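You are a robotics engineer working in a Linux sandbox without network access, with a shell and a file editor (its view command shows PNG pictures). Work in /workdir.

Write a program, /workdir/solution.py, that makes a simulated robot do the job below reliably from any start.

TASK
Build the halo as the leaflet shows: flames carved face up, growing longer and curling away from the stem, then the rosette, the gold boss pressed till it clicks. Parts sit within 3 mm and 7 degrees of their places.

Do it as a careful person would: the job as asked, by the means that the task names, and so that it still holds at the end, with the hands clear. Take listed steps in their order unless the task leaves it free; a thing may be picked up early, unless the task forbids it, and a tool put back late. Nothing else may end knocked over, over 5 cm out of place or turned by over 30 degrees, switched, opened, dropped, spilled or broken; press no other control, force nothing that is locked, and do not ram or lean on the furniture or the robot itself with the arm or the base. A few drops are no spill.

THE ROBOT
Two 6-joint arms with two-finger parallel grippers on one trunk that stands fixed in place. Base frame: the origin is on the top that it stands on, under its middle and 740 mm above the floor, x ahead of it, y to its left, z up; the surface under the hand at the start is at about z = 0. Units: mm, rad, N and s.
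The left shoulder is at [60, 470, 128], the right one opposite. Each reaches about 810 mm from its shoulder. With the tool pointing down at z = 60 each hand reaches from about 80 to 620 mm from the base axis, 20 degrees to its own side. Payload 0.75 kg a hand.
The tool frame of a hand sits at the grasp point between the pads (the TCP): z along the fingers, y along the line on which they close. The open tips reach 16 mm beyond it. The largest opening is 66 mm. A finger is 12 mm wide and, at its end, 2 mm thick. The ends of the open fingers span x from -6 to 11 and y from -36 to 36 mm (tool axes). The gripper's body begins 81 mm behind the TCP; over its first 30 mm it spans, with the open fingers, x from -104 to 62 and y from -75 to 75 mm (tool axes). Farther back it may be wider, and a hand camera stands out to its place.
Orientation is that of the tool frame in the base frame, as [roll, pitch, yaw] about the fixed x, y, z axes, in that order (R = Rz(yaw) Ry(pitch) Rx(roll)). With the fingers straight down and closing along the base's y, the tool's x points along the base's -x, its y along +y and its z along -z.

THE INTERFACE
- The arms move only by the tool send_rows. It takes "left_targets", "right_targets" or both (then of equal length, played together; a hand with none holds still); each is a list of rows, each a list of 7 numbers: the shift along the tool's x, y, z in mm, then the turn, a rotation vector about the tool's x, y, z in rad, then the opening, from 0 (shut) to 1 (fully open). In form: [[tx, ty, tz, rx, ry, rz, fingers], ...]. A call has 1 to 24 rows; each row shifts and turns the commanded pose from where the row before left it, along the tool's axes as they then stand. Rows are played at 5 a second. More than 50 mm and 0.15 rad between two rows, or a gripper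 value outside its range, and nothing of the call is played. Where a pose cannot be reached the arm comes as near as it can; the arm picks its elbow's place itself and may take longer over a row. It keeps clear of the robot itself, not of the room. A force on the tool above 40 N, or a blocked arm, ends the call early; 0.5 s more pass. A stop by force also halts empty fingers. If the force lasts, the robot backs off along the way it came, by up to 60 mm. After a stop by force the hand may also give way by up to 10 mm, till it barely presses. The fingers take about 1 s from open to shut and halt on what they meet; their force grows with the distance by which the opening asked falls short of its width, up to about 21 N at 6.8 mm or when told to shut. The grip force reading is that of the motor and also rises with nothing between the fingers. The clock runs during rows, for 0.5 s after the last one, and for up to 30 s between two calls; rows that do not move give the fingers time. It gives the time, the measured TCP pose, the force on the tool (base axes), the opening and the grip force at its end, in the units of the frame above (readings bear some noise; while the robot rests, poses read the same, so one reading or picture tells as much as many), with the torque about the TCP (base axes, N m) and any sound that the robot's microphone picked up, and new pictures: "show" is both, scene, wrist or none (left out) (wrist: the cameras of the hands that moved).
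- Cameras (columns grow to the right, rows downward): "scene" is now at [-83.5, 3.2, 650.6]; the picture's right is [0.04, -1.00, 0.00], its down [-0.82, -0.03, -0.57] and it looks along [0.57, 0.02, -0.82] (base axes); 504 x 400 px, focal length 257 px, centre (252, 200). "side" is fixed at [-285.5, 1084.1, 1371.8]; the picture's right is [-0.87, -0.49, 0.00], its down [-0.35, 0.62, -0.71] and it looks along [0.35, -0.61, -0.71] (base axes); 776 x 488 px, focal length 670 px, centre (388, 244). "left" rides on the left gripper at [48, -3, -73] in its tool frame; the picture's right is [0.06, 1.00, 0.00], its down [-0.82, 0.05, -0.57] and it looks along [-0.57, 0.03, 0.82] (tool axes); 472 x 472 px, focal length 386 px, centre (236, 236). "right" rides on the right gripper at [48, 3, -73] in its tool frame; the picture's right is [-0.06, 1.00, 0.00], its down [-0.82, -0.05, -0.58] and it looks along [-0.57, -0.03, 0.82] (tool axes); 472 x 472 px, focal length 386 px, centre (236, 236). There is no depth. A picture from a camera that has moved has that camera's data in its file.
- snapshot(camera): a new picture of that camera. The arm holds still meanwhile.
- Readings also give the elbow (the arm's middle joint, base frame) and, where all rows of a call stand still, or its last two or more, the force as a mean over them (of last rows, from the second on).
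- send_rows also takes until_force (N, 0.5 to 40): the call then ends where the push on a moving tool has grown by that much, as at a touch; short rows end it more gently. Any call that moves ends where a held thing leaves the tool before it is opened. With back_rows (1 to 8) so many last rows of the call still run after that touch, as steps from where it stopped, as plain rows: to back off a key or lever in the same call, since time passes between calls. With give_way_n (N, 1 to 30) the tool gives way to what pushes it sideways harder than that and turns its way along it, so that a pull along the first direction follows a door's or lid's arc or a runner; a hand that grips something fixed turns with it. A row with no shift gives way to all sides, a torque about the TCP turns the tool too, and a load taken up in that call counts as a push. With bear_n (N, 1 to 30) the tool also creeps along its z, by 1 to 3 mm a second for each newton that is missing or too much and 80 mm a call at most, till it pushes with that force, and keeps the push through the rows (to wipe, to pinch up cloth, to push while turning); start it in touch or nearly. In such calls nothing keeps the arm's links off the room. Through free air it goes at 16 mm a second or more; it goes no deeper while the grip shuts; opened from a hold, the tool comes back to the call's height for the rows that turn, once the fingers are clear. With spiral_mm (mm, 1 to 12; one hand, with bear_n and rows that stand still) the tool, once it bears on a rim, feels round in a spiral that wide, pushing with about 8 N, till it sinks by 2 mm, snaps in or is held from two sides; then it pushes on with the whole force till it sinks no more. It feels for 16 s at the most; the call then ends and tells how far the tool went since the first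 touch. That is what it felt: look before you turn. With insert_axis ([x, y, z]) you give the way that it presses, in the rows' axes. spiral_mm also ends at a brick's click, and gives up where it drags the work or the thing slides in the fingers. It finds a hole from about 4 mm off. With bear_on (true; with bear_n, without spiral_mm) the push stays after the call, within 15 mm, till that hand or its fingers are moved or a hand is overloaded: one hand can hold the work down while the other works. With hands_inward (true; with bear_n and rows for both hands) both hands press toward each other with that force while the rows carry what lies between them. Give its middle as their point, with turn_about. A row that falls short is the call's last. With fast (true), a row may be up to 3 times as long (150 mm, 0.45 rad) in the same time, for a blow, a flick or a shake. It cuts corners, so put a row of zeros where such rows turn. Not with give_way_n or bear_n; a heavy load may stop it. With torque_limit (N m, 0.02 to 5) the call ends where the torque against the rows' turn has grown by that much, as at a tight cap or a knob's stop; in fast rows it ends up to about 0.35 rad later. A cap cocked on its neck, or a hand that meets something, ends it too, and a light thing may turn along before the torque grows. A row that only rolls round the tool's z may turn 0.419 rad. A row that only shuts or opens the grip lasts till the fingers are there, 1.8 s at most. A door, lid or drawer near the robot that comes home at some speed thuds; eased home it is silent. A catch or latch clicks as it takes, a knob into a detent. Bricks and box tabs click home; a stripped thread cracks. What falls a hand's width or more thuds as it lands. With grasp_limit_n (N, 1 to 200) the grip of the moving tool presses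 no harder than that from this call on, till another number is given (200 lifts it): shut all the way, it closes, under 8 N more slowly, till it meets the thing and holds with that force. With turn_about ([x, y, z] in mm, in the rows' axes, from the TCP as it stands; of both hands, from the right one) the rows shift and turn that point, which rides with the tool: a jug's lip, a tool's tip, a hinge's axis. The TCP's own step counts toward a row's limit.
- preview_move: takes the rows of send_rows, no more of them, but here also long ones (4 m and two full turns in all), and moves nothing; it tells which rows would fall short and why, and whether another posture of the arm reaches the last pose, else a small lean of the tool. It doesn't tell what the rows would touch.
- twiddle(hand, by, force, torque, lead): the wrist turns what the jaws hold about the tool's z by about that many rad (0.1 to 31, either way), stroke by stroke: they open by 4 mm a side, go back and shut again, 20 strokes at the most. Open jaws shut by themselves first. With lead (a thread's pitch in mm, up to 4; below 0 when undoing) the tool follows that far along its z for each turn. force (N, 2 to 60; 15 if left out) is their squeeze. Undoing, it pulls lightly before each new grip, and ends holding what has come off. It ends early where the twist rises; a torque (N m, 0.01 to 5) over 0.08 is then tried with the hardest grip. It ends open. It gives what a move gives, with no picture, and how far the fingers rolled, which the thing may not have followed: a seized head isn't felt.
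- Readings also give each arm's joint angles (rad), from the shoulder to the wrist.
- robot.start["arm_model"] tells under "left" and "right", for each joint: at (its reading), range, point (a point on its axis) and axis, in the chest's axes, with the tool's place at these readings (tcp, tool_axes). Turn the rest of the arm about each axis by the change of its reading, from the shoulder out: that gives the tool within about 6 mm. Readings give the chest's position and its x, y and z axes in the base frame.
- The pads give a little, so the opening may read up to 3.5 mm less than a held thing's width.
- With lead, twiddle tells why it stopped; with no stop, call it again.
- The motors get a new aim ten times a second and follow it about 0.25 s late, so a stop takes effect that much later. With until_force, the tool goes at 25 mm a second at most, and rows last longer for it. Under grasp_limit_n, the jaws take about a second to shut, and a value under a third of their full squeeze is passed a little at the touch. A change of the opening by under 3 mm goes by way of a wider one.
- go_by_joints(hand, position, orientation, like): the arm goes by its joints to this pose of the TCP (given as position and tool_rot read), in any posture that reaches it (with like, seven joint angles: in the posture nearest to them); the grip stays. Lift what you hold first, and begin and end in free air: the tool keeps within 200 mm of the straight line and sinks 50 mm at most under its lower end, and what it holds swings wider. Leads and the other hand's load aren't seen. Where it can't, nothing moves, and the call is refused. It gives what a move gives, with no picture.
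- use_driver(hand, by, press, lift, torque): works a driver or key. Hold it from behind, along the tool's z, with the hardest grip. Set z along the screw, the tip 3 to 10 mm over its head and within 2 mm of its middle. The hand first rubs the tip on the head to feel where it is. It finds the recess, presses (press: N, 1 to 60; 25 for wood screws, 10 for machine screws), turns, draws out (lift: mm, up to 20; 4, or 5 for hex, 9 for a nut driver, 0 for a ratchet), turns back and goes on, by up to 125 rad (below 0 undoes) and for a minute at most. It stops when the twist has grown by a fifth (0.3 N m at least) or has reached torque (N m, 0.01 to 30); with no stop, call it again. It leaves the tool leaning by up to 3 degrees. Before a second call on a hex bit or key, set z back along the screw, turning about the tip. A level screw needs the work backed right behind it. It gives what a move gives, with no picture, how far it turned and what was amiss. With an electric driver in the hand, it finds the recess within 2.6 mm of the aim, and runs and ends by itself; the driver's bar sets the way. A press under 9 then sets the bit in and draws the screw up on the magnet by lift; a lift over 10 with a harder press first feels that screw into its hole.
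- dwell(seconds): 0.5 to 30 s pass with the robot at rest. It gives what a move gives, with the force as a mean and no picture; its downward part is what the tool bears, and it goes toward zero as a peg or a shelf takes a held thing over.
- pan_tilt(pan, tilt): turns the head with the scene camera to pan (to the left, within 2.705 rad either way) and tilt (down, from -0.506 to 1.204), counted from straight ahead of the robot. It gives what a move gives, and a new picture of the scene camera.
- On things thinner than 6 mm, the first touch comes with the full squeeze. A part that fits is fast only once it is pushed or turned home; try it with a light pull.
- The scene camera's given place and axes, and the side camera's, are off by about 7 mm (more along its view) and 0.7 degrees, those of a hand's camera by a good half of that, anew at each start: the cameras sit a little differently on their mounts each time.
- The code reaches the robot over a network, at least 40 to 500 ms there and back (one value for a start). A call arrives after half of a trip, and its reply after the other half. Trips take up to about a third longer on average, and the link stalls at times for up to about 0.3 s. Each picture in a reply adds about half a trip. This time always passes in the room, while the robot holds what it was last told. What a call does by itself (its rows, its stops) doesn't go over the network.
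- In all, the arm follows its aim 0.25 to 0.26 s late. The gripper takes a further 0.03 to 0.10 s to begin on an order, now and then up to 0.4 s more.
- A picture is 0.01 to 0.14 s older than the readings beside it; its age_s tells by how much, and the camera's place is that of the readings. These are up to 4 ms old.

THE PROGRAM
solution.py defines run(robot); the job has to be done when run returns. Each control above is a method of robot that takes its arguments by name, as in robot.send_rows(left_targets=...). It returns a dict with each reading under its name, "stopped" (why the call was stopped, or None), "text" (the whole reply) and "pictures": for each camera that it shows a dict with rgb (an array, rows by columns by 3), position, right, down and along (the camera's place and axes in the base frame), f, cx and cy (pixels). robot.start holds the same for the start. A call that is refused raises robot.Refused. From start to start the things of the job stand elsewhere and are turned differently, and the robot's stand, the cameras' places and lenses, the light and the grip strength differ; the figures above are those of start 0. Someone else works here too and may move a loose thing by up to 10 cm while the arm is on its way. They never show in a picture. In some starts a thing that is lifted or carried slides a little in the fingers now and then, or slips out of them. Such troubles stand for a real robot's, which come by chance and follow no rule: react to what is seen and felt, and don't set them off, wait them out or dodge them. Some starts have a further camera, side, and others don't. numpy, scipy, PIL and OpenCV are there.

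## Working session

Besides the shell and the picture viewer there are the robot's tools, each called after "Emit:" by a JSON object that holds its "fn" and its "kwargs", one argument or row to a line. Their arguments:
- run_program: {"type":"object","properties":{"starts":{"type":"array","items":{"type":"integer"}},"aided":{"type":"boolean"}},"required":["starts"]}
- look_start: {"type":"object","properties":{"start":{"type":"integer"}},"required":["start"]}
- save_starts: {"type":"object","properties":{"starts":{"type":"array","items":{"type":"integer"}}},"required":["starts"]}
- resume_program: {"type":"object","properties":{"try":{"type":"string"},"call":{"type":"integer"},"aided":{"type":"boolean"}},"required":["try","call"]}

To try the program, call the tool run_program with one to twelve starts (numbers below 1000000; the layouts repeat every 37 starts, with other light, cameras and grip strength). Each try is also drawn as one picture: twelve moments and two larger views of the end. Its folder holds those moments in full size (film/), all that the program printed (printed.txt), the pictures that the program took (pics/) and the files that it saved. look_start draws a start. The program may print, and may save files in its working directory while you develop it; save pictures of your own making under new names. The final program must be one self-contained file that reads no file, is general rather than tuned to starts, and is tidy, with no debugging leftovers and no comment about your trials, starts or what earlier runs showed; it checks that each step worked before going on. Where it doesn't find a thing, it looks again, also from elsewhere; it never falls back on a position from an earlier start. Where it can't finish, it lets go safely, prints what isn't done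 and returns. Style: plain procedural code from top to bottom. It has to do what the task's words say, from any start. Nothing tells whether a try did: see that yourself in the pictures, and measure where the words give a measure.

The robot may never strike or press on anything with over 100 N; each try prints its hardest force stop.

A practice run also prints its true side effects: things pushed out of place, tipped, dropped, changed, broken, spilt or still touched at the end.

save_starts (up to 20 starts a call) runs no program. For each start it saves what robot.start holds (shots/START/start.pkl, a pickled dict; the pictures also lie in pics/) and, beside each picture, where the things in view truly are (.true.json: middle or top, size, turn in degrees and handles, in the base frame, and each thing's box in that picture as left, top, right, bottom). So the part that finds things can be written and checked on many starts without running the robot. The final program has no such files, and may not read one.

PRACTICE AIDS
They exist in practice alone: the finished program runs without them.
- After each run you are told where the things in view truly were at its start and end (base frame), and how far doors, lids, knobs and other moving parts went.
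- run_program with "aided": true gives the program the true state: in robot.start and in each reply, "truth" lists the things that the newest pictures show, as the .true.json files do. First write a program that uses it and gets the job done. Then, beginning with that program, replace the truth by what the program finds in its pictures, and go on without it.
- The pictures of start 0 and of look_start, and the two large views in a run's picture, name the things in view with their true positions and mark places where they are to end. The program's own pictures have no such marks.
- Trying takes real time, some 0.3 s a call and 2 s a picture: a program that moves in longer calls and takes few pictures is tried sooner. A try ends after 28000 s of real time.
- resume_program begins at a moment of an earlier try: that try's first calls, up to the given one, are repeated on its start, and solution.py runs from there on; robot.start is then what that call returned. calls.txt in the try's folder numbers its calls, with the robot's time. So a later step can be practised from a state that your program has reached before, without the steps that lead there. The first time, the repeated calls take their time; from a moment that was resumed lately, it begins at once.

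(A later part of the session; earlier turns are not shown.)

View /workdir/v/a.png

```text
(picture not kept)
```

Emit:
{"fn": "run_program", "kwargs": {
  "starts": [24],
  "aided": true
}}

```text
start 24: the program ran to its end; ended at 14 s after 65 calls; force stops 0; side effects: none; picture: runs/012_start24/film.png
truly, at the start (base frame, mm): halo disc middle [230.0, -18.0, 19.0], turned -52.0 degrees; crown flame middle [264.0, -248.0, 8.0], turned -145.0 degrees; left long flame middle [179.0, 311.0, 8.0], turned -88.0 degrees; right long flame middle [434.0, -301.0, 8.0], turned -78.0 degrees; left medium flame middle [370.0, 272.0, 8.0], turned -138.0 degrees; right medium flame middle [183.0, 173.0, 8.0], turned -24.0 degrees; left short flame middle [338.0, -360.0, 8.0], turned 126.0 degrees; right short flame middle [278.0, 296.0, 8.0], turned -149.0 degrees; left tiny flame middle [401.0, 91.0, 8.0], turned 60.0 degrees; right tiny flame middle [453.0, -149.0, 8.0], turned 11.0 degrees; lotus rosette middle [432.0, -51.0, 7.0], turned 134.0 degrees; gold boss middle [302.0, 144.0, 9.0], turned -9.0 degrees; lantern roof middle [365.0, 545.0, 32.0], turned -90.0 degrees; bud finial middle [240.0, 450.0, 21.0], turned -90.0 degrees; battery candle middle [240.0, 650.0, 31.0], turned -90.0 degrees; lantern leaflet middle [618.0, 790.0, 133.0], turned -90.0 degrees
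truly, at the end (base frame, mm): halo disc middle [230.0, -18.0, 19.0], turned -52.0 degrees; crown flame middle [264.0, -248.0, 8.0], turned -145.0 degrees; left long flame middle [179.0, 311.0, 8.0], turned -88.0 degrees; right long flame middle [434.0, -301.0, 8.0], turned -78.0 degrees; left medium flame middle [370.0, 272.0, 8.0], turned -138.0 degrees; right medium flame middle [183.0, 173.0, 8.0], turned -24.0 degrees; left short flame middle [338.0, -360.0, 8.0], turned 126.0 degrees; right short flame middle [278.0, 296.0, 8.0], turned -149.0 degrees; left tiny flame middle [401.0, 91.0, 8.0], turned 60.0 degrees; right tiny flame middle [453.0, -149.0, 8.0], turned 11.0 degrees; lotus rosette middle [432.0, -51.0, 7.0], turned 134.0 degrees; gold boss middle [302.0, 144.0, 9.0], turned -9.0 degrees; bud finial middle [240.0, 450.0, 21.0], turned -90.0 degrees; lantern roof middle [365.0, 545.0, 32.0], turned -90.0 degrees; battery candle middle [240.0, 650.0, 31.0], turned -90.0 degrees; halo leaflet middle [602.0, 73.0, 133.0], turned -90.0 degrees
ow is in reach')]
0 -110 [(60, 'every row is in reach'), (80, 'every row is in reach'), (100, 'every row is in reach'), (120, 'every row is in reach'), (140, 'every row is in reach')]
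90 0 [(60, 'right hand would fall short: row 1 (row 1: the arm would mee'), (80, 'right hand would fall short: row 1 (row 1: the arm would mee'), (100, 'right hand would fall short: row 1 (row 1: the arm would mee'), (120, 'every row is in reach'), (140, 'every row is in reach')]
90 -60 [(60, 'right hand would fall short: row 1 (row 1: the arm would mee'), (80, 'right hand would fall short: row 1 (row 1: the arm would mee'), (100, 'every row is in reach'), (120, 'every row is in reach'), (140, 'every row is in reach')]
90 -110 [(60, 'every row is in reach'), (80, 'every row is in reach'), (100, 'every row is in reach'), (120, 'every row is in reach'), (140, 'every row is in reach')]
-30 0 [(60, 'right hand would fall short: row 1 (row 1: the arm would mee'), (80, 'every row is in reach'), (100, 'every row is in reach'), (120, 'every row is in reach'), (140, 'every row is in reach')]
-30 -60 [(60, 'every row is in reach'), (80, 'every row is in reach'), (100, 'every row is in reach'), (120, 'every row is in reach'), (140, 'every row is in reach')]
-30 -110 [(60, 'every row is in reach'), (80, 'every row is in reach'), (100, 'every row is in reach'), (120, 'every row is in reach'), (140, 'every row is in reach')]
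180 0 [(60, 'right hand would fall short: row 1 (row 1: joint 6 at its en'), (80, 'right hand would fall short: row 1 (row 1: joint 6 at its en'), (100, 'right hand would fall short: row 1 (row 1: joint 6 at its en'), (120, 'right hand would fall short: row 1 (row 1: joint 6 at its en'), (140, 'right hand would fall short: row 1 (row 1: joint 6 at its en')]
180 -60 [(60, 'right hand would fall short: row 1 (row 1: joint 6 at its en'), (80, 'right hand would fall short: row 1 (row 1: joint 6 at its en'), (100, 'right hand would fall short: row 1 (row 1: joint 6 at its en'), (120, 'right hand would fall short: row 1 (row 1: joint 6 at its en'), (140, 'right hand would fall short: row 1 (row 1: joint 6 at its en')]
180 -110 [(60, 'right hand would fall short: row 1 (row 1: joint 6 at its en'), (80, 'right hand would fall short: row 1 (row 1: joint 6 at its en'), (100, 'right hand would fall short: row 1 (row 1: joint 6 at its en'), (120, 'right hand would fall short: row 1 (row 1: joint 6 at its en'), (140, 'right hand would fall short: row 1 (row 1: joint 6 at its en')]
```

```bash
cd /workdir; head -6 runs/012_start24/printed.txt | cut -c1-1200
```

```text
0  left [333.2 430.5 229.8] dq [ 4.1 11.4 -9.8 -0.9  0.3  3.5] [8.9, -0.2, 3.3] 66.0 0.2 
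1  right [ 250.4 -154.8   99.2] dq [ -0.   -4.8   9.5 -15.2   5.2   5.5] [-4.8, -6.1, -0.4] 65.8 0.0 
{'stopped': None, 'text': 'every row is in reach', 'every row is in reach': '', 'truth': [{'name': 'halo disc', 'centre': [230.0, -18.0, 19.0], 'size': [137.0, 182.0, 38.0], 'yaw': -52.0, 'tilt': 0, 'foot_top_z': [0.0, 38.0]}, {'name': 'crown flame', 'centre': [264.0, -248.0, 8.0], 'size': [94.0, 40.0, 16.0], 'yaw': -145.0, 'tilt': 0, 'foot_top_z': [0.0, 16.0]}, {'name': 'left long flame', 'centre': [179.0, 311.0, 8.0], 'size': [81.0, 45.0, 16.0], 'yaw': -88.0, 'tilt': 0, 'foot_top_z': [0.0, 16.0]}, {'name': 'right long flame', 'centre': [434.0, -301.0, 8.0], 'size': [81.0, 45.0, 16.0], 'yaw': -78.0, 'tilt': 0, 'foot_top_z': [0.0, 16.0]}, {'name': 'left medium flame', 'centre': [370.0, 272.0, 8.0], 'size': [69.0, 41.0, 16.0], 'yaw': -138.0, 'tilt': 0, 'foot_top_z': [0.0, 16.0]}, {'name': 'right medium flame', 'centre': [183.0, 173.0, 8.0], 'size': [69.0, 41.0, 16.0], 'yaw': -24.0, 'tilt': 0, 'foot_top_z': [0.0, 16.0]}, {'name': 'left short flame', 'centre': [338.0, -360.0, 8.0], 'size': [58.0, 40.0, 16.0], 'yaw': 126.0, 'tilt': 0, 'foot_top_z': [0.0, 16.0]}, {'name': 'right short flame', 'centre': [278.0, 296.0, 8.0], 'size': [58.0, 40.0, 16.0], 'yaw': -149.0, 'tilt': 0, 'foot_top_
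{'stopped': None, 'text': "right hand would fall short: row 1 (row 1: the arm would meet the robot's body; short by 20.0 mm and 0.0 rad; no clear posture reaches the last pose from here; it does with the tool turned by [0.0, 0.262, 0.0] rad about the base axes)", 'right hand would fall short': "row 1 (row 1: the arm would meet the robot's body; short by 20.0 mm and 0.0 rad; no clear posture reaches the last pose from here; it does with the tool turned by [0.0, 0.262, 0.0] rad about the base axes)", 'truth': [{'name': 'halo disc', 'centre': [230.0, -18.0, 19.0], 'size': [137.0, 182.0, 38.0], 'yaw': -52.0, 'tilt': 0, 'foot_top_z': [0.0, 38.0]}, {'name': 'crown flame', 'centre': [264.0, -248.0, 8.0], 'size': [94.0, 40.0, 16.0], 'yaw': -145.0, 'tilt': 0, 'foot_top_z': [0.0, 16.0]}, {'name': 'left long flame', 'centre': [179.0, 311.0, 8.0], 'size': [81.0, 45.0, 16.0], 'yaw': -88.0, 'tilt': 0, 'foot_top_z': [0.0, 16.0]}, {'name': 'right long flame', 'centre': [434.0, -301.0, 8.0], 'size': [81.0, 45.0, 16.0], 'yaw': -78.0, 'tilt': 0, 'foot_top_z': [0.0, 16.0]}, {'name': 'left medium flame', 'centre': [370.0, 272.0, 8.0], 'size': [69.0, 41.0, 16.0], 'yaw': -138.0, 'tilt': 0, 'foot_top_z': 
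{'stopped': None, 'text': 'right hand would fall short: row 1 (row 1: the arm is stretched; short by 131.0 mm and 0.0 rad; no clear posture reaches the last pose from here)', 'right hand would fall short': 'row 1 (row 1: the arm is stretched; short by 131.0 mm and 0.0 rad; no clear posture reaches the last pose from here)', 'truth': [{'name': 'halo disc', 'centre': [230.0, -18.0, 19.0], 'size': [137.0, 182.0, 38.0], 'yaw': -52.0, 'tilt': 0, 'foot_top_z': [0.0, 38.0]}, {'name': 'crown flame', 'centre': [264.0, -248.0, 8.0], 'size': [94.0, 40.0, 16.0], 'yaw': -145.0, 'tilt': 0, 'foot_top_z': [0.0, 16.0]}, {'name': 'left long flame', 'centre': [179.0, 311.0, 8.0], 'size': [81.0, 45.0, 16.0], 'yaw': -88.0, 'tilt': 0, 'foot_top_z': [0.0, 16.0]}, {'name': 'right long flame', 'centre': [434.0, -301.0, 8.0], 'size': [81.0, 45.0, 16.0], 'yaw': -78.0, 'tilt': 0, 'foot_top_z': [0.0, 16.0]}, {'name': 'left medium flame', 'centre': [370.0, 272.0, 8.0], 'size': [69.0, 41.0, 16.0], 'yaw': -138.0, 'tilt': 0, 'foot_top_z': [0.0, 16.0]}, {'name': 'right medium flame', 'centre': [183.0, 173.0, 8.0], 'size': [69.0, 41.0, 16.0], 'yaw': -24.0, 'tilt': 0, 'foot_top_z': [0.0, 16.0]}, {'name': 'left short 
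0 0 [(60, 'right hand would fall short: row 1 (row 1: the arm would mee'), (80, 'right hand would fall short: row 1 (row 1: the arm would mee'), (100, 'every row is in reach'), (120, 'every row is in reach'), (140, 'every row is in reach')]
```

```bash
cd /workdir; ls; cat lib1.py
```

```text
ba_disc.py
ba_fl.py
cal24_left.pkl
cal24_right.pkl
disc.pkl
exp1.py
exp2.py
exp3.py
exp4.py
exp5.py
exp6.py
exp7.py
exp8.py
fits24.pkl
fl_init.py
flames.pkl
geo.py
kin0.py
lib0.py
lib1.py
ml.py
mm.py
mont.py
orth.pkl
pics
plot.py
runs
shots
solution.py
start0
t1.py
t10.py
t2.py
t3.py
t4.py
t5.py
t6.py
t7.py
t8.py
t9.py
test1.py
test2.py
truths.py
v
vis0.py
import numpy as np, cv2, pickle, os
from scipy.optimize import least_squares
from scipy.spatial.transform import Rotation
np.set_printoptions(precision=2,suppress=True,linewidth=170)
HANDS=('left','right')
SHOULDER={'left':np.array([60.,470,128]),'right':np.array([60.,-470,128])}
Q_LOW=np.array([-3.05,-1.815,0.30,-1.5,0.15,-2.96]);Q_HIGH=np.array([3.05,1.2217,3.1,1.5,2.199,2.96])
S={}
def turn(v):
    a=np.sqrt(v[0]**2+v[1]**2+v[2]**2)
    if a<1e-12: return np.eye(3)
    K=np.array([[0,-v[2],v[1]],[v[2],0,-v[0]],[-v[1],v[0],0]])/a
    return np.eye(3)+np.sin(a)*K+(1-np.cos(a))*K@K
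def rotvec(R): return Rotation.from_matrix(R[:3,:3]).as_rotvec()
def frame(p=(0,0,0),R=np.eye(3)):
    T=np.eye(4);T[:3,:3]=R;T[:3,3]=p;return T
def shift(x,y,z): return frame((x,y,z))
def rx(a): return frame(R=turn((a,0,0)))
def ry(a): return frame(R=turn((0,a,0)))
def rz(a): return frame(R=turn((0,0,a)))
inv=np.linalg.inv
def apply(T,P): return np.asarray(P,float)@T[:3,:3].T+T[:3,3]
def wrap(a): return (a+np.pi)%(2*np.pi)-np.pi
def heading(T): return np.arctan2(T[1,0],T[0,0])
def flat(x,y,a,z=0.): return shift(x,y,z)@rz(a)
def gap(A,B): return np.r_[A[:3,3]-B[:3,3],rotvec(A[:3,:3]@B[:3,:3].T)]
def show6(e): return np.r_[e[:3],np.degrees(e[3:])].round(2)
DOWN=frame(R=np.diag([-1.,1,-1]))
def forward(h,q):
    return frame(SHOULDER[h])@rz(q[0])@ry(q[1]+0.1974)@shift(0,0,305.9)@ry(q[2]-0.1974)@shift(0,0,300)@rz(q[3])@ry(q[4])@rz(q[5])@shift(0,0,199.7)
def inverse(h,T):
    w=T[:3,3]-199.7*T[:3,2]-SHOULDER[h]
    az=np.arctan2(w[1],w[0]); r=np.hypot(w[0],w[1]); a,b=305.9,300.
    e=np.arccos(np.clip((w@w-a*a-b*b)/(2*a*b),-1,1))
    up=np.arctan2(r,w[2])-np.arctan2(b*np.sin(e),a+b*np.cos(e))
    M=(rz(az)@ry(up+e)).T@T
    return np.array([az,up-0.1974,e+0.1974,np.arctan2(M[1,2],M[0,2]),np.arccos(np.clip(M[2,2],-1,1)),np.arctan2(M[2,1],-M[2,0])])
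def read_pose(r,h): return frame(r[h+'_position'],Rotation.from_euler('xyz',r[h+'_tool_rot']).as_matrix())
def cam_pose(pic): return frame(pic['position'],np.array([pic['right'],pic['down'],pic['along']]).T)
def true_tool(h,q): return forward(h,q+S[h]['cal'][:6])
def mount(h,cal=None):
    c=S[h]['cal'] if cal is None else cal
    return S[h]['mount']@frame(c[6:9],turn(c[9:12]))
def joints_for(h,T): return inverse(h,T)-S[h]['cal'][:6]
def margin(h,T):
    q=joints_for(h,T); return min((q-Q_LOW).min(),(Q_HIGH-q).min())
def begin(robot):
    S['robot']=robot;S['log']=[];S['reply']=robot.start
    for h in HANDS:
        T=read_pose(robot.start,h)
        S[h]=dict(aim=inverse(h,T),q=inverse(h,T),grip=1.,cal=np.zeros(12),mount=inv(T)@cam_pose(robot.start['pictures'][h]),seen=[])
def send(h,qs,grip=None,still=2,look=False,tag='',quiet=False,**kw):
    A=S[h]
    if grip is not None: A['grip']=float(grip)
    T0=forward(h,A['aim']);rows=[]
    for q in qs:
        T=forward(h,q);D=inv(T0)@T;T0=T
        rows.append([float(x) for x in np.r_[D[:3,3],rotvec(D),A['grip']]])
    rows+=[[0.]*6+[A['grip']]]*still
    if len(qs): A['aim']=np.array(qs[-1])
    while rows:
        r=S['robot'].send_rows(**{h+'_targets':rows[:24]},show='wrist' if look and len(rows)<=24 else 'none',**kw);rows=rows[24:];S['calls']=S.get('calls',0)+1
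        A['q']=inverse(h,read_pose(r,h))
        if r['stopped'] or 'out of reach' in r['text']:
            print('STOP',r['stopped'],[l for l in r['text'].split('\n') if 'reach' in l]);A['aim']=A['q'].copy();break
    if h in r.get('pictures',{}): A['q']=inverse(h,cam_pose(r['pictures'][h])@inv(A['mount']))
    S['reply']=r;r['hand']=h;r['aim']=A['aim'].copy();r['q']=A['q'].copy();r['tag']=tag;r['cal']=A['cal'].copy();S['log'].append(r)
    if not quiet: print(len(S['log'])-1,tag,h,true_tool(h,A['q'])[:3,3].round(1),'dq',((A['q']-A['aim'])*1000).round(1),r[h+'_wrist_force'],r[h+'_opening'],r[h+'_grip_force'],r.get('sound',''))
    return r
def path(h,q0,q1,step=35.):
    A,B=forward(h,q0),forward(h,q1)
    def lean(T,q): return rotvec(T@rz(q[0]-q[5])@DOWN)
    la,lb=lean(A,q0),lean(B,q1)
    def pose(f):
        p=A[:3,3]+(B[:3,3]-A[:3,3])*f
        az=lambda T,q:wrap(q[0]-np.arctan2(*(T[:2,3]-SHOULDER[h][:2])[::-1]))
        a=np.arctan2(*(p-SHOULDER[h])[1::-1])+az(A,q0)*(1-f)+az(B,q1)*f
        return frame(p,turn(la+(lb-la)*f))@DOWN@rz(q0[5]+(q1[5]-q0[5])*f-a)
    n=max(1,int(np.ceil(np.linalg.norm(B[:3,3]-A[:3,3])/step)))
    while True:
        Ts=[A]+[pose((i+1)/n) for i in range(n)]
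        if max(np.linalg.norm(gap(a,b)[3:]) for a,b in zip(Ts,Ts[1:]))<0.12: break
        n+=1+n//6
    return [inverse(h,T) for T in Ts[1:]]
def go(h,T,step=35.,**kw):
    return send(h,path(h,S[h]['aim'],joints_for(h,T),step),**kw)
def tool(h): return true_tool(h,S[h]['q'])
def view(h):
    pic=S['reply']['pictures'][h]
    return dict(h=h,img=pic['rgb'].astype(np.float32),K=(pic['f'],pic['cx']-.5,pic['cy']-.5),q=S[h]['q'].copy(),opening=S['reply'][h+'_opening'])
def camera(v): return true_tool(v['h'],v['q'])@mount(v['h'])
def look_pose(c,yaw,dist,tilt,ray=-0.55):
    R=rz(yaw)@DOWN@ry(tilt)
    return frame(np.array(c,float)-apply(R,np.array([ray,0,np.sqrt(1-ray*ray)])*dist+[48,0,-73]),R[:3,:3])
# ---- models
def prism(poly,top,step=1.2,low=0.):
    poly=np.asarray(poly,float);top=np.broadcast_to(top,len(poly)).astype(float)
    area=np.sign(cv2.contourArea(poly.astype(np.float32),True))
    P=[];D=[]
    for i in range(len(poly)):
        j=(i+1)%len(poly);a,b=np.r_[poly[i],top[i]],np.r_[poly[j],top[j]];L=np.linalg.norm(b-a);n=max(1,int(round(L/step)));t=(b-a)/L
        for f in (np.arange(n)+.5)/n:
            p=a+(b-a)*f;P+=[p,[p[0],p[1],low]];D+=[t,[t[0],t[1],0]]
        u=poly[i]-poly[i-1]
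        if area*(u[0]*t[1]-u[1]*t[0])>0.3*np.linalg.norm(u):
            for z in np.arange(low+step,top[i]-step/2,step): P.append([*poly[i],z]);D.append([0,0,1])
    return dict(low=np.c_[poly,np.full(len(poly),low)],top=np.c_[poly,top],P=np.array(P),D=np.array(D,float))
def disc_outline():
    pts=[]
    for k in range(-4,5): pts+=list(apply(rz(k*np.pi/5),[(65,-21.12,0),(65,-6.02,0),(50.98,-9.55,0),(50.98,9.55,0),(65,6.02,0)])[:,:2])
    stem=[(-65,21.12),(-65.1,16.83),(-71.33,15.54),(-95.06,10.97),(-117,11)]
    return pts+stem+[(x,-y) for x,y in stem[:0:-1]]
FLB={
    'crown': [(0.0, -17.9), (16.3, -20.2), (20.5, -20.4), (24.8, -19.8), (27.0, -16.6), (32.9, -16.1), (40.1, -14.2), (51.7, -9.5), (53.7, -7.4), (77.5, -1.7), (80.2, -0.6), (80.2, 0.6), (77.5, 1.7), (53.7, 7.4), (51.7, 9.5), (40.1, 14.2), (32.9, 16.1), (27.0, 16.6), (24.8, 19.8), (20.5, 20.4), (16.3, 20.2), (0.0, 17.9)],
    'long': [(0.0, -17.5), (7.1, -19.6), (13.6, -21.1), (15.4, -21.2), (16.9, -18.4), (23.7, -20.1), (29.0, -20.6), (39.2, -20.6), (40.7, -19.4), (48.7, -21.0), (58.9, -24.2), (61.4, -24.1), (67.3, -26.0), (67.0, -24.4), (50.4, -10.5), (47.6, -7.0), (35.8, 5.1), (32.1, 8.2), (27.7, 11.1), (26.3, 14.3), (25.0, 15.4), (20.9, 17.4), (16.3, 18.4), (6.1, 17.8), (3.8, 18.7), (0.0, 17.7)],
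    'medium': [(0.0, -17.5), (5.8, -19.6), (11.3, -21.1), (12.5, -21.1), (13.7, -18.3), (18.2, -19.6), (22.1, -20.1), (31.8, -19.8), (33.3, -18.5), (39.2, -19.3), (45.6, -21.2), (54.6, -22.4), (54.9, -21.9), (54.8, -21.0), (48.2, -15.4), (41.1, -8.7), (29.6, 5.5), (26.5, 8.6), (22.9, 11.1), (21.7, 14.5), (20.4, 15.5), (17.7, 17.2), (13.7, 18.4), (7.1, 17.7), (1.7, 18.4), (0.0, 17.2)],
    'short': [(0.0, -18.2), (5.2, -20.1), (9.0, -21.3), (10.1, -21.3), (11.0, -18.5), (16.0, -19.9), (20.6, -19.8), (25.8, -18.9), (26.9, -17.4), (32.0, -17.7), (37.1, -18.8), (40.9, -18.2), (44.3, -19.1), (44.2, -17.2), (33.6, -7.1), (31.1, -3.1), (22.3, 8.7), (18.5, 11.9), (17.2, 15.8), (13.4, 18.2), (10.7, 18.7), (7.1, 18.2), (1.7, 18.7), (0.0, 17.8)],
    'tiny': [(0.0, -18.1), (5.5, -20.6), (7.5, -21.0), (8.0, -18.7), (14.3, -19.2), (19.1, -17.4), (20.1, -15.9), (24.4, -15.7), (28.7, -16.0), (30.2, -15.0), (32.9, -15.0), (33.1, -13.5), (25.0, -5.0), (16.5, 9.6), (13.8, 12.3), (13.0, 15.9), (10.6, 18.1), (8.2, 18.9), (2.9, 17.9), (1.9, 18.8), (0.0, 17.7)]}
def flame_model(size,side):
    B=np.array(FLB[size]);pl=np.r_[[[0,16],[0,5.68],[-14.15,9.2],[-14.15,-9.2],[0,-5.68],[0,-16]],B]
    return prism(pl*[1,side],np.r_[14.8,[16]*4,14.8,[13.6]*len(B)],1.0)
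DISC=prism(disc_outline(),15.2,1.5)
SLOT={'crown flame':0}
MODEL={'crown flame':flame_model('crown',1),'halo disc':DISC}
for k,size in enumerate(('long','medium','short','tiny'),1):
    for side,word in ((1,'left'),(-1,'right')):
        MODEL[f'{word} {size} flame']=flame_model(size,side);SLOT[f'{word} {size} flame']=side*k
def project(K,X): return X[...,:2]/np.maximum(X[...,2:],5)*K[0]+[K[1],K[2]]
def paint(M,m,T,K,ss=1):
    a,b=[np.round(np.clip((project(K,apply(T,m[k]))+.5)*ss-.5,-9000,9000)*16).astype(np.int32) for k in ('low','top')]
    cv2.fillPoly(M,[a],1,shift=4);cv2.fillPoly(M,[b],1,shift=4)
    for quad in np.stack([a,np.roll(a,-1,0),np.roll(b,-1,0),b],1): cv2.fillConvexPoly(M,quad,1,shift=4)
    return M
def blank(v,ss=1): return np.zeros((v['img'].shape[0]*ss,v['img'].shape[1]*ss),np.uint8)
def at(M,u,ss=1,out=0):
    i=np.round((u+.5)*ss-.5).astype(int)
    ok=(i[...,0]>=0)&(i[...,1]>=0)&(i[...,0]<M.shape[1])&(i[...,1]<M.shape[0])
    return np.where(ok,M[np.clip(i[...,1],0,M.shape[0]-1),np.clip(i[...,0],0,M.shape[1]-1)],out)
def finger_mask(v,grow=13):
    M=blank(v);o=v['opening']/2
    for sd in (-1,1):
        ring=lambda s:np.array([[8.5+.19*s,sd*o,16-s],[8.5+.19*s,sd*(o+2+.47*s),16-s],[-1.5-.37*s,sd*(o+2+.47*s),16-s],[-1.5-.37*s,sd*o,16-s]])
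        paint(M,dict(low=ring(0),top=ring(70)+[0,sd*6,0]),inv(mount(v['h'])),v['K'])
    return cv2.dilate(M,np.ones((grow,grow)))
def silhouette(v,m,T):
    K=v['K'];X=apply(T,m['P']);u=project(K,X);d=project(K,X+0.1*m['D']@T[:3,:3].T)-u
    ln=np.linalg.norm(d,axis=1);n=np.c_[d[:,1],-d[:,0]]/(ln[:,None]+1e-12)
    M=paint(blank(v,2),m,T,K,2);a=at(M,u+n,2,1);b=at(M,u-n,2,1)
    n=np.where((a>b)[:,None],-n,n)
    ok=(a!=b)&(at(M,u+3*n,2,1)==0)&(at(M,u-2.5*n,2,0)==1)&(ln*X[:,2]>0.03*K[0])&(X[:,2]>5)
    ok&=(u>4).all(1)&(u<np.array(v['img'].shape[1::-1])-5).all(1)
    return m['P'][ok],u[ok],n[ok]
def green(c): return (c[...,1]-c[...,0])/(c[...,1]+c[...,0]+12)
def edges(img,u,n,L):
    s=np.arange(-L-3,L+3.01,.5); d=np.c_[-n[:,1],n[:,0]]
    pr=0
    for k in (-1,0,1):
        q=(u[:,None]+s[None,:,None]*n[:,None]+k*d[:,None]).astype(np.float32)
        pr=pr+cv2.remap(img,q[...,0],q[...,1],cv2.INTER_LINEAR,borderMode=cv2.BORDER_REPLICATE)/3
    k=len(s)-12
    ci=(pr[:,0:k]+pr[:,1:k+1]+pr[:,2:k+2])/3; co=(pr[:,10:k+10]+pr[:,11:k+11]+pr[:,12:k+12])/3
    gr=np.linalg.norm(pr[:,7:k+7]-pr[:,5:k+5],axis=2)
    sc=np.where((green(ci)<0)&(green(co)>0.035),gr*np.exp(-.5*(s[6:k+6]/(L*.8))**2),0)
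    j=sc.argmax(1); r=np.arange(len(u))
    a=ci[r,j];b=co[r,j];w=b-a;con=np.linalg.norm(w,axis=1)
    lum=np.einsum('nkc,nc->nk',pr[r[:,None],j[:,None]+np.arange(13)],w)
    gd=np.clip(np.diff(lum,axis=1),0,None)[:,2:10]**2
    off=(gd*(np.arange(8)-3.5)*.5).sum(1)/(gd.sum(1)+1e-9)
    e=s[j+6]+off+0.34*(b.sum(1)-a.sum(1))/(b.sum(1)+a.sum(1)+1e-6)-0.05
    return e,np.where(sc[r,j]>0,np.clip(con/30,0,1),0)
def fit(v,m,T0,sigma,hide,reach=(8,5,3,2,2),T=None):
    """T: object in camera; sigma and the result's information are in the object's own axes."""
    K=v['K'];T=T0.copy() if T is None else T;prior=np.diag(1/np.array(sigma,float)**2)
    for L in reach:
        P,u,n=silhouette(v,m,T);ok=at(hide,u)==0;P,u,n=P[ok],u[ok],n[ok]
        if len(P)<12: return None
        e,w=edges(v['img'],u,n,L);q=u+e[:,None]*n
        for it in range(4):
            X=apply(T,P);r=((q-project(K,X))*n).sum(1)
            g=np.c_[n,-(n*X[:,:2]).sum(1)/X[:,2]]*K[0]/X[:,2:]@T[:3,:3]
            J=np.c_[g,np.cross(P,g)];W=4*w/(1+(r/(max(L/4,.4)/(1+it/2)+.15))**2)**2
            H=J.T@(J*W[:,None]);d=np.linalg.solve(H+prior,J.T@(W*r)-prior@gap(inv(T0)@T,np.eye(4)))
            T=T@frame(d[:3],turn(d[3:]))
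    good=(w>0)&(abs(r)<1)
    return dict(T=T,H=H,n=int(good.sum()),share=good.mean(),q=q,w=w,r=r,nrm=n,u=u)
def coarse(v,m,T,hide,rng=40,angles=(0,),scales=(1,)):
    s=np.clip(-green(cv2.GaussianBlur(v['img'],(0,0),1))/0.04+0.3,-1,1).astype(np.float32); s[hide>0]=0
    sp=cv2.copyMakeBorder(s,rng,rng,rng,rng,cv2.BORDER_CONSTANT,value=0);best=(-9,T);c=m['top'].mean(0)
    for a in angles:
      for sc in scales:
        T1=frame(apply(T,c)*(sc-1))@T@frame(c)@rz(a)@frame(-c)
        M=paint(blank(v),m,T1,v['K']);k=np.ones((15,15))
        W=(M-cv2.erode(M,k)).astype(np.float32)-(cv2.dilate(M,k)-M)
        _,val,_,loc=cv2.minMaxLoc(cv2.matchTemplate(sp,W,cv2.TM_CCORR)/(abs(W).sum()+1))
        if val>best[0]: best=(val,shift(*((np.array(loc)-rng)/v['K'][0]*apply(T1,c)[2]),0)@T1)
    return best
def draw(v,fs,name,sc=2):
    o=cv2.resize(v['img'].astype(np.uint8),None,fx=sc,fy=sc,interpolation=cv2.INTER_CUBIC)
    for f in fs:
      if f:
        for q,w,r,n in zip(f['q'],f['w'],f['r'],f['nrm']):
            p=(q-r*n+.5)*sc-.5
            cv2.circle(o,(int(round(p[0])),int(round(p[1]))),1,(0,255,255) if w>0 and abs(r)<.6 else (255,0,255),-1)
    cv2.imwrite(name,o[...,::-1])
CAL_SIGMA=np.r_[.03,.02,.02,.06,.03,.03,3,3,4,[.007]*3]
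def note(v,f,key):
    cov=inv(f['H']+1e-6*np.eye(6))*4+np.diag(np.r_[[.25]*3,[.0015]*3]**2)
    S[v['h']]['seen'].append((v['q'],f['T'],np.linalg.cholesky(inv(cov)).T,key))
def calibrate(h):
    A=S[h];keys=sorted({s[3] for s in A['seen']});x0=list(A['cal'])
    for k in keys:
        q,T,_,_=[s for s in A['seen'] if s[3]==k][-1];W=true_tool(h,q)@mount(h)@T;x0+=[W[0,3],W[1,3],heading(W)]
    def res(x):
        M=mount(h,x);out=[x[:12]/CAL_SIGMA]
        for q,T,L,k in A['seen']:
            i=12+3*keys.index(k);e=L@gap(inv(forward(h,q+x[:6])@M@T)@flat(*x[i:i+3]),np.eye(4))
            out.append(e/(1+e@e/16)**.25)
        return np.concatenate(out)
    s=least_squares(res,x0,x_scale=np.r_[CAL_SIGMA,[3,3,.03]*len(keys)],max_nfev=12);A['cal']=s.x[:12]
    return s
def save(name=None):
    name=name or 'state%d.pkl'%S['calls'];print('saved',name)
    pickle.dump(S['log'],open('log.pkl','wb'));pickle.dump({k:v for k,v in S.items() if k not in('robot','log','reply')},open(name,'wb'))
def truth(n):
    for r in [S['robot'].start]+S['log']:
        for t in r.get('truth',[]): S.setdefault('truth',{})[t['name']]=t
    t=S['truth'][n];a=np.radians(t['yaw'])
    if n=='halo disc': return flat(*t['centre'][:2],a+np.pi/2)@shift(26,0,0)
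    if n not in MODEL: return flat(*t['centre'][:2],a)
    P=MODEL[n]['low'];return flat(*t['centre'][:2],a)@frame(-(P.min(0)+P.max(0))/2)

TIP=shift(3.5,0,16)
def grasp_frame(n,opt,gx=10,z=3.):
    side=np.sign(SLOT[n]);return shift(gx,-1.2*side,z)@rz(np.pi*opt)@DOWN@inv(TIP)
def settle(h,T,tol=1.,tries=3,**kw):
    for i in range(tries):
        e=gap(T,tool(h))
        if np.linalg.norm(e[:3])<tol and np.linalg.norm(e[3:])<tol*.01: break
        send(h,[S[h]['aim']+joints_for(h,T)-S[h]['q']],still=2,tag='settle',**kw)
def sight(h,n,W,wide=True,key=None,hide=None):
    v=view(h);hide=finger_mask(v) if hide is None else hide;T=inv(camera(v))@W;m=MODEL[n]
    if wide:
        sc,T=coarse(v,m,T,cv2.dilate(hide,np.ones((13,13))),60,np.radians([-6,-3,0,3,6]),(.94,1,1.06) if n=='halo disc' else (1,))
        f=fit(v,m,T,[30]*3+[.1]*3 if n=='halo disc' else [10,10,.7,.006,.006,.1],hide,(14,10,6,4,3,2,2) if n=='halo disc' else (8,5,3,2,2))
    else: f=fit(v,m,T,[3,3,.5,.004,.004,.05],hide,(10,6,4,3,2,2))
    if key is not None: note(v,f,key);calibrate(h)
    draw(v,[f],'f%03d.png'%(len(S['log'])-1))
    W1=camera(v)@f['T'];print('  sight',n,f['n'],round(f['share'],2),show6(gap(inv(W)@W1,np.eye(4))))
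    return W1
def level(W): return flat(W[0,3],W[1,3],heading(W))
def azimuth(h,p): return np.arctan2(p[1]-SHOULDER[h][1],p[0]-SHOULDER[h][0])
def grow(M,k): return cv2.dilate(M,np.ones((k,k)))
def in_hand(h,n,D=None,wide=False):
    v=view(h);hide=finger_mask(v)
    if D is not None: hide|=grow(paint(blank(v),DISC,inv(camera(v))@D,v['K']),11)
    f=fit(v,MODEL[n],inv(mount(h))@S['hold'],[3,3,2,.05,.05,.08],hide,(16,12,8,5,3,2,2) if wide else (8,5,3,2,2));draw(v,[f],'h%03d.png'%(len(S['log'])-1))
    print('  in hand',f['n'],round(f['share'],2),show6(gap(inv(S['hold'])@mount(h)@f['T'],np.eye(4))));S['hold']=mount(h)@f['T']
def see_disc(h,n,wide=False):
    v=view(h);hide=finger_mask(v)
    if n: hide|=grow(paint(blank(v),MODEL[n],inv(mount(h))@S['hold'],v['K']),11)
    f=fit(v,DISC,inv(camera(v))@S['D'],[3,3,.3,.002,.002,.05],hide,(16,10,6,4,3,2,2) if wide else (6,4,3,2,2));draw(v,[f],'d%03d.png'%(len(S['log'])-1))
    W=camera(v)@f['T'];print('  disc',f['n'],round(f['share'],2),show6(gap(inv(S['D'])@W,np.eye(4))))
    return W
def slot_of(D,k): return D@rz(k*np.pi/5)@shift(65,0,0)
def offset(h,D,k): return gap(inv(slot_of(D,k))@tool(h)@S['hold'],np.eye(4))
def load(robot,f):
    S.update(pickle.load(open(f,'rb')));S['robot']=robot;S['log']=[];S['reply']=robot.start
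def slack(h,q,sign):
    load=2.4*np.sin(q[1]+.1974)+12.7*(.306*np.sin(q[1]+.1974)+.3*np.sin(q[1]+q[2]))
    up=np.array([2,9-1.5*load,7,3,2,4])/1000;dn=-np.array([4,5+3.2*load,6,3,6,5])/1000
    L=S[h].setdefault('learn',np.zeros((2,6)))
    return np.where(sign>0,up+L[0],dn+L[1])
def drive(h,qs,learn=True,dead=.0008,**kw):
    A=S[h];aim=A['aim'].copy();qm=A['q'].copy();out=[];run=np.zeros(6)
    for q in qs:
        d=q-qm;mv=abs(d)>dead
        new=np.where(mv,q+slack(h,q,np.sign(d)),aim);qm=np.where(mv,q,qm)
        run=np.where(mv,np.where(run*d>0,run+d,d),run)
        e=gap(forward(h,new),forward(h,aim));n=int(max(np.linalg.norm(e[:3])/48,np.linalg.norm(e[3:])/.145))+1
        out+=[aim+(new-aim)*(i+1)/n for i in range(n)];aim=new
    r=send(h,out,**kw)
    if learn and not r['stopped']:
        e=qs[-1]-A['q'];L=A['learn']
        L[0]+=np.where(run>.006,.3*e.clip(-.012,.012),0);L[1]+=np.where(run<-.006,.3*e.clip(-.012,.012),0)
    return r
def move(h,T,step=30.,ease=True,**kw):
    q1=joints_for(h,T);qs=path(h,S[h]['q'],q1,step)
    if ease:
        a=([S[h]['q']]+qs)[-2];d=np.linalg.norm(gap(forward(h,a),forward(h,q1))*[1,1,1,200,200,200])
        qs=qs[:-1]+[q1+(a-q1)*x/d for x in (12,5,1.5) if x<d*.7]+[q1]
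    r=drive(h,qs,**kw)
    if not kw.get('quiet'): print('    miss',show6(gap(tool(h)@TIP,T@TIP)))
    return r
def solve(h,q,hold,goal,free=(1,3,4,5)):
    q=q.copy();free=list(free);w=np.array([1,1,1,25,25,60.])
    err=lambda q:gap(true_tool(h,q)@hold,goal)*w
    for it in range(3):
        e=err(q);J=np.array([(err(q+np.eye(6)[j]*1e-4)-e)/1e-4 for j in free]).T
        q[free]-=np.linalg.lstsq(J,e,rcond=None)[0]
    return q
def wiggle(h,hold,goal,z0,z1,amp=.01,period=8,rows=24,free=(1,3,4,5),**kw):
    A=S[h];q0=A['q'].copy();mid=(slack(h,q0,np.ones(6))+slack(h,q0,-np.ones(6)))/2
    base=np.r_[(A['aim']-q0)[:3],mid[3:]];base[1]=np.clip(base[1]-slack(h,q0,np.ones(6))[1],-.003,.003)+slack(h,q0,np.ones(6))[1];out=[]
    for i in range(rows):
        a=2*np.pi*i/period;k=amp*min(1,(rows-1-i)/4)
        out.append(solve(h,q0,hold,shift(0,0,z0+(z1-z0)*(i+1)/rows)@goal,free)+base+k*np.array([0,0,0,np.cos(a),np.sin(a),1.5*np.sin(a*1.5)]))
    return send(h,out,still=0,**kw)
def pick(h,n,F,gx=10,z=2.,quiet=True):
    G=grasp_frame(n,0,gx,z)
    move(h,shift(0,0,30)@F@G,look=True,still=3,tag='over',grip=56/66,quiet=quiet);F=level(sight(h,n,F))
    move(h,F@G,6,tag='down',quiet=quiet)
    send(h,[],grip=0,still=5,tag='shut',quiet=quiet);S['hold']=inv(tool(h))@F
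    move(h,shift(0,0,35)@F@G,look=True,still=2,tag='lift',quiet=quiet);in_hand(h,n,wide=True);print('  hold',show6(gap(G@S['hold'],np.eye(4))))
```

```bash
cd /workdir; cat exp5.py; echo ------; cat exp7.py; echo -----; cat t10.py; echo ----; cat truths.py; cat mm.py
```

```text
def run(robot):
    begin(robot);h='right'
    D=truth('halo disc');n='right long flame'
    go('left',shift(330,430,230)@DOWN)
    for yaw,dist,tilt in [(0,230,0.3),(1,200,-.15),(2.4,200,0.3),(-0.7,180,0.2),(-2.4,200,0)]:
        move(h,look_pose(D[:3,3]+[0,0,12],azimuth(h,D[:3,3])+yaw,dist,tilt,-.45),look=True,still=3,tag='disc')
        D=level(sight(h,'halo disc',D,key=0))
    F=truth(n);G=grasp_frame(n,0)
    move(h,shift(0,0,110)@F@G,look=True,still=3,tag='over');F=level(sight(h,n,F))
    move(h,shift(0,0,30)@F@G,look=True,still=3,tag='over',grip=56/66);F=level(sight(h,n,F,False))
    move(h,F@G,10,tag='down')
    send(h,[],grip=0,still=5,tag='shut',look=True);S['hold']=inv(tool(h))@F;print('hold vs plan',show6(gap(G@S['hold'],np.eye(4))));in_hand(h,n,wide=True)
    move(h,shift(0,0,35)@F@G,look=True,still=3,tag='lift');in_hand(h,n,wide=True)
    send(h,[],still=20,look=True);in_hand(h,n)
    S['D']=D;k=-1
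    slot=slot_of(D,k)
    move(h,slot@shift(30,0,40)@inv(S['hold']),look=True,still=3,tag='look');in_hand(h,n,D,True)
    move(h,slot@shift(0,0,40)@inv(S['hold']),still=2,tag='above')
    move(h,slot@shift(0,0,21)@inv(S['hold']),10,still=3,look=True,tag='hover');S['D']=see_disc(h,n,True);print('off',show6(offset(h,S['D'],k)))
    for j in range(3):
        move(h,slot_of(S['D'],k)@shift(0,0,20)@inv(S['hold']),10,still=3,look=True,tag='hover');S['D']=see_disc(h,n);print('off',show6(offset(h,S['D'],k)))
    save()
    for j in range(4):
        move(h,slot_of(S['D'],k)@shift(0,0,14-3*j)@inv(S['hold']),2,still=3,look=True,tag='in',learn=False);S['D']=see_disc(h,n);print('off',show6(offset(h,S['D'],k)))
    save()
------
def run(robot):
    load(robot,'/workdir/runs/009_start24/state19.pkl');h='right';n='right long flame';k=-1;N=shift(-5,0,0)
    H0=S['hold'].copy()
    for dx,dy,da in [(0,0,0),(0,1,0),(0,-1,0),(1,0,0),(-1,0,0),(0,0,3),(0,2,0),(0,-2,0),(2,0,0),(-2,0,0),(0,0,0)]:
        goal=lambda:slot_of(S['D'],k)@flat(.4+dx,dy,np.radians(da))
        at_=lambda z:shift(0,0,z)@goal()@inv(S['hold'])
        move(h,at_(38),10,quiet=True)
        move(h,at_(21),3,still=1,look=True,quiet=True,ease=False);S['D']=level(see_disc(h,n,True));o=show6(offset(h,S['D'],k))
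        r=wiggle(h,S['hold']@N,goal()@N,18,11,look=True,quiet=True);S['D']=level(see_disc(h,n,True));in_hand(h,n,S['D'])
        print('TRY',dx,dy,da,o[[0,1,2,5]],'->',show6(offset(h,S['D'],k)),r[h+'_wrist_force'][2],'pivot',show6(gap(inv(H0)@S['hold'],np.eye(4)))[3:])
        if abs(gap(inv(H0)@S['hold'],np.eye(4))[4])>.07:
            move(h,at_(40),5,quiet=True);F=flat(400,-200,.5)
            move(h,shift(0,0,40)@F@inv(H0),quiet=True);move(h,shift(0,0,1)@F@inv(H0),4,quiet=True);send(h,[],grip=56/66,still=4,quiet=True)
            pick(h,n,F);H0=S['hold'].copy();move(h,at_(45),quiet=True)
    move(h,at_(36),10,quiet=True)
    save()
-----
from lib1 import *
import lib1
from fl_init import log,tcam,TR
def ring(r,z,n=32): a=np.arange(n)*2*np.pi/n;return np.c_[r*np.cos(a),r*np.sin(a),np.full(n,z)]
def rosette(rp,h,rt=26):
    pts=[];rc=rt-rp;lim=np.pi/8+np.arcsin(min(1,rc*np.sin(np.pi/8)/rp))
    for k in range(8):
        a=np.linspace(-lim,lim,9)[:-1];pts+=list(apply(rz(k*np.pi/4),np.c_[rc+rp*np.cos(a),rp*np.sin(a),0*a])[:,:2])
    return prism(pts,h,1.2)
def views(n):
  for i,r in enumerate(log):
    if r['tag']==n:
        C,c,K=tcam(r);yield dict(img=r['pictures'][r['hand']]['rgb'].astype(np.float32),K=K),inv(frame(c,C))@flat(*TR[n]['centre'][:2],np.radians(TR[n]['yaw']))
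def score(m,n):
    o=[]
    for v,T in views(n):
        f=fit(v,m,T,[3,3,.3,.002,.002,.05],blank(v));o.append(np.minimum(abs(f['r'][f['w']>0]),1.5))
    return np.concatenate(o).mean().round(3)
if __name__=='__main__':
  for rt in (25.7,26,26.3):
    for rp in (7.5,8,8.5,9): print(rt,rp,[score(rosette(rp,h,rt),'lotus rosette') for h in (8,9,10,11,12)])
  for r in (10.7,11,11.3): print(r,[score(prism(ring(r,0)[:,:2],h),'gold boss') for h in (8,9,10,11,12,13,14)])
----
import json,glob,numpy as np
def truth(st):
    d={}
    for f in sorted(glob.glob(f'shots/{st}/pics/000_*.true.json')):
        j=json.load(open(f))
        for t in (j if isinstance(j,list) else j.get('things',j)): d[t['name']]=t
    return d
if __name__=='__main__':
    far=[];near=[]
    for st in range(37):
        d=truth(st); t=d.get('halo disc')
        if t is None: print(st,'no disc');continue
        a=np.radians(t['yaw']+90); c=np.array(t['centre'][:2])+26*np.array([np.cos(a),np.sin(a)])
        P={n:np.array(t['centre'][:2]) for n,t in d.items() if 'flame' in n or 'ros' in n or 'boss' in n}
        r={n:min(np.hypot(p[0]-60,p[1]-470),np.hypot(p[0]-60,p[1]+470)) for n,p in P.items()}
        blk=sum(np.hypot(p[0]-225,p[1])<175 for p in P.values())
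        lf=d.get('halo leaflet') or [v for k,v in d.items() if 'leaflet' in k and 'lantern' not in k]
        print(st,len(P),c.round(),round(np.degrees(a)),'blk',blk,'far',[(n[:8],P[n].tolist(),round(v)) for n,v in r.items() if v>530],'near',[(n[:8],P[n].tolist(),round(v)) for n,v in r.items() if v<190],'mast',[(n[:8],p.tolist()) for n,p in P.items() if np.hypot(*p)<150], (lf['centre'][:2],lf['yaw']) if isinstance(lf,dict) else [(l['centre'][:2],l['yaw']) for l in lf])
import sys,glob
from ml import grid
from PIL import Image
import numpy as np
fs=[f for a in sys.argv[3:] for f in sorted(glob.glob(a))]
grid([np.array(Image.open(f).convert('RGB').resize((472,int(472*Image.open(f).size[1]/Image.open(f).size[0])),Image.LANCZOS)) for f in fs],[f.split('/')[-1] for f in fs],'v/a.png',int(sys.argv[1]),float(sys.argv[2]))
```

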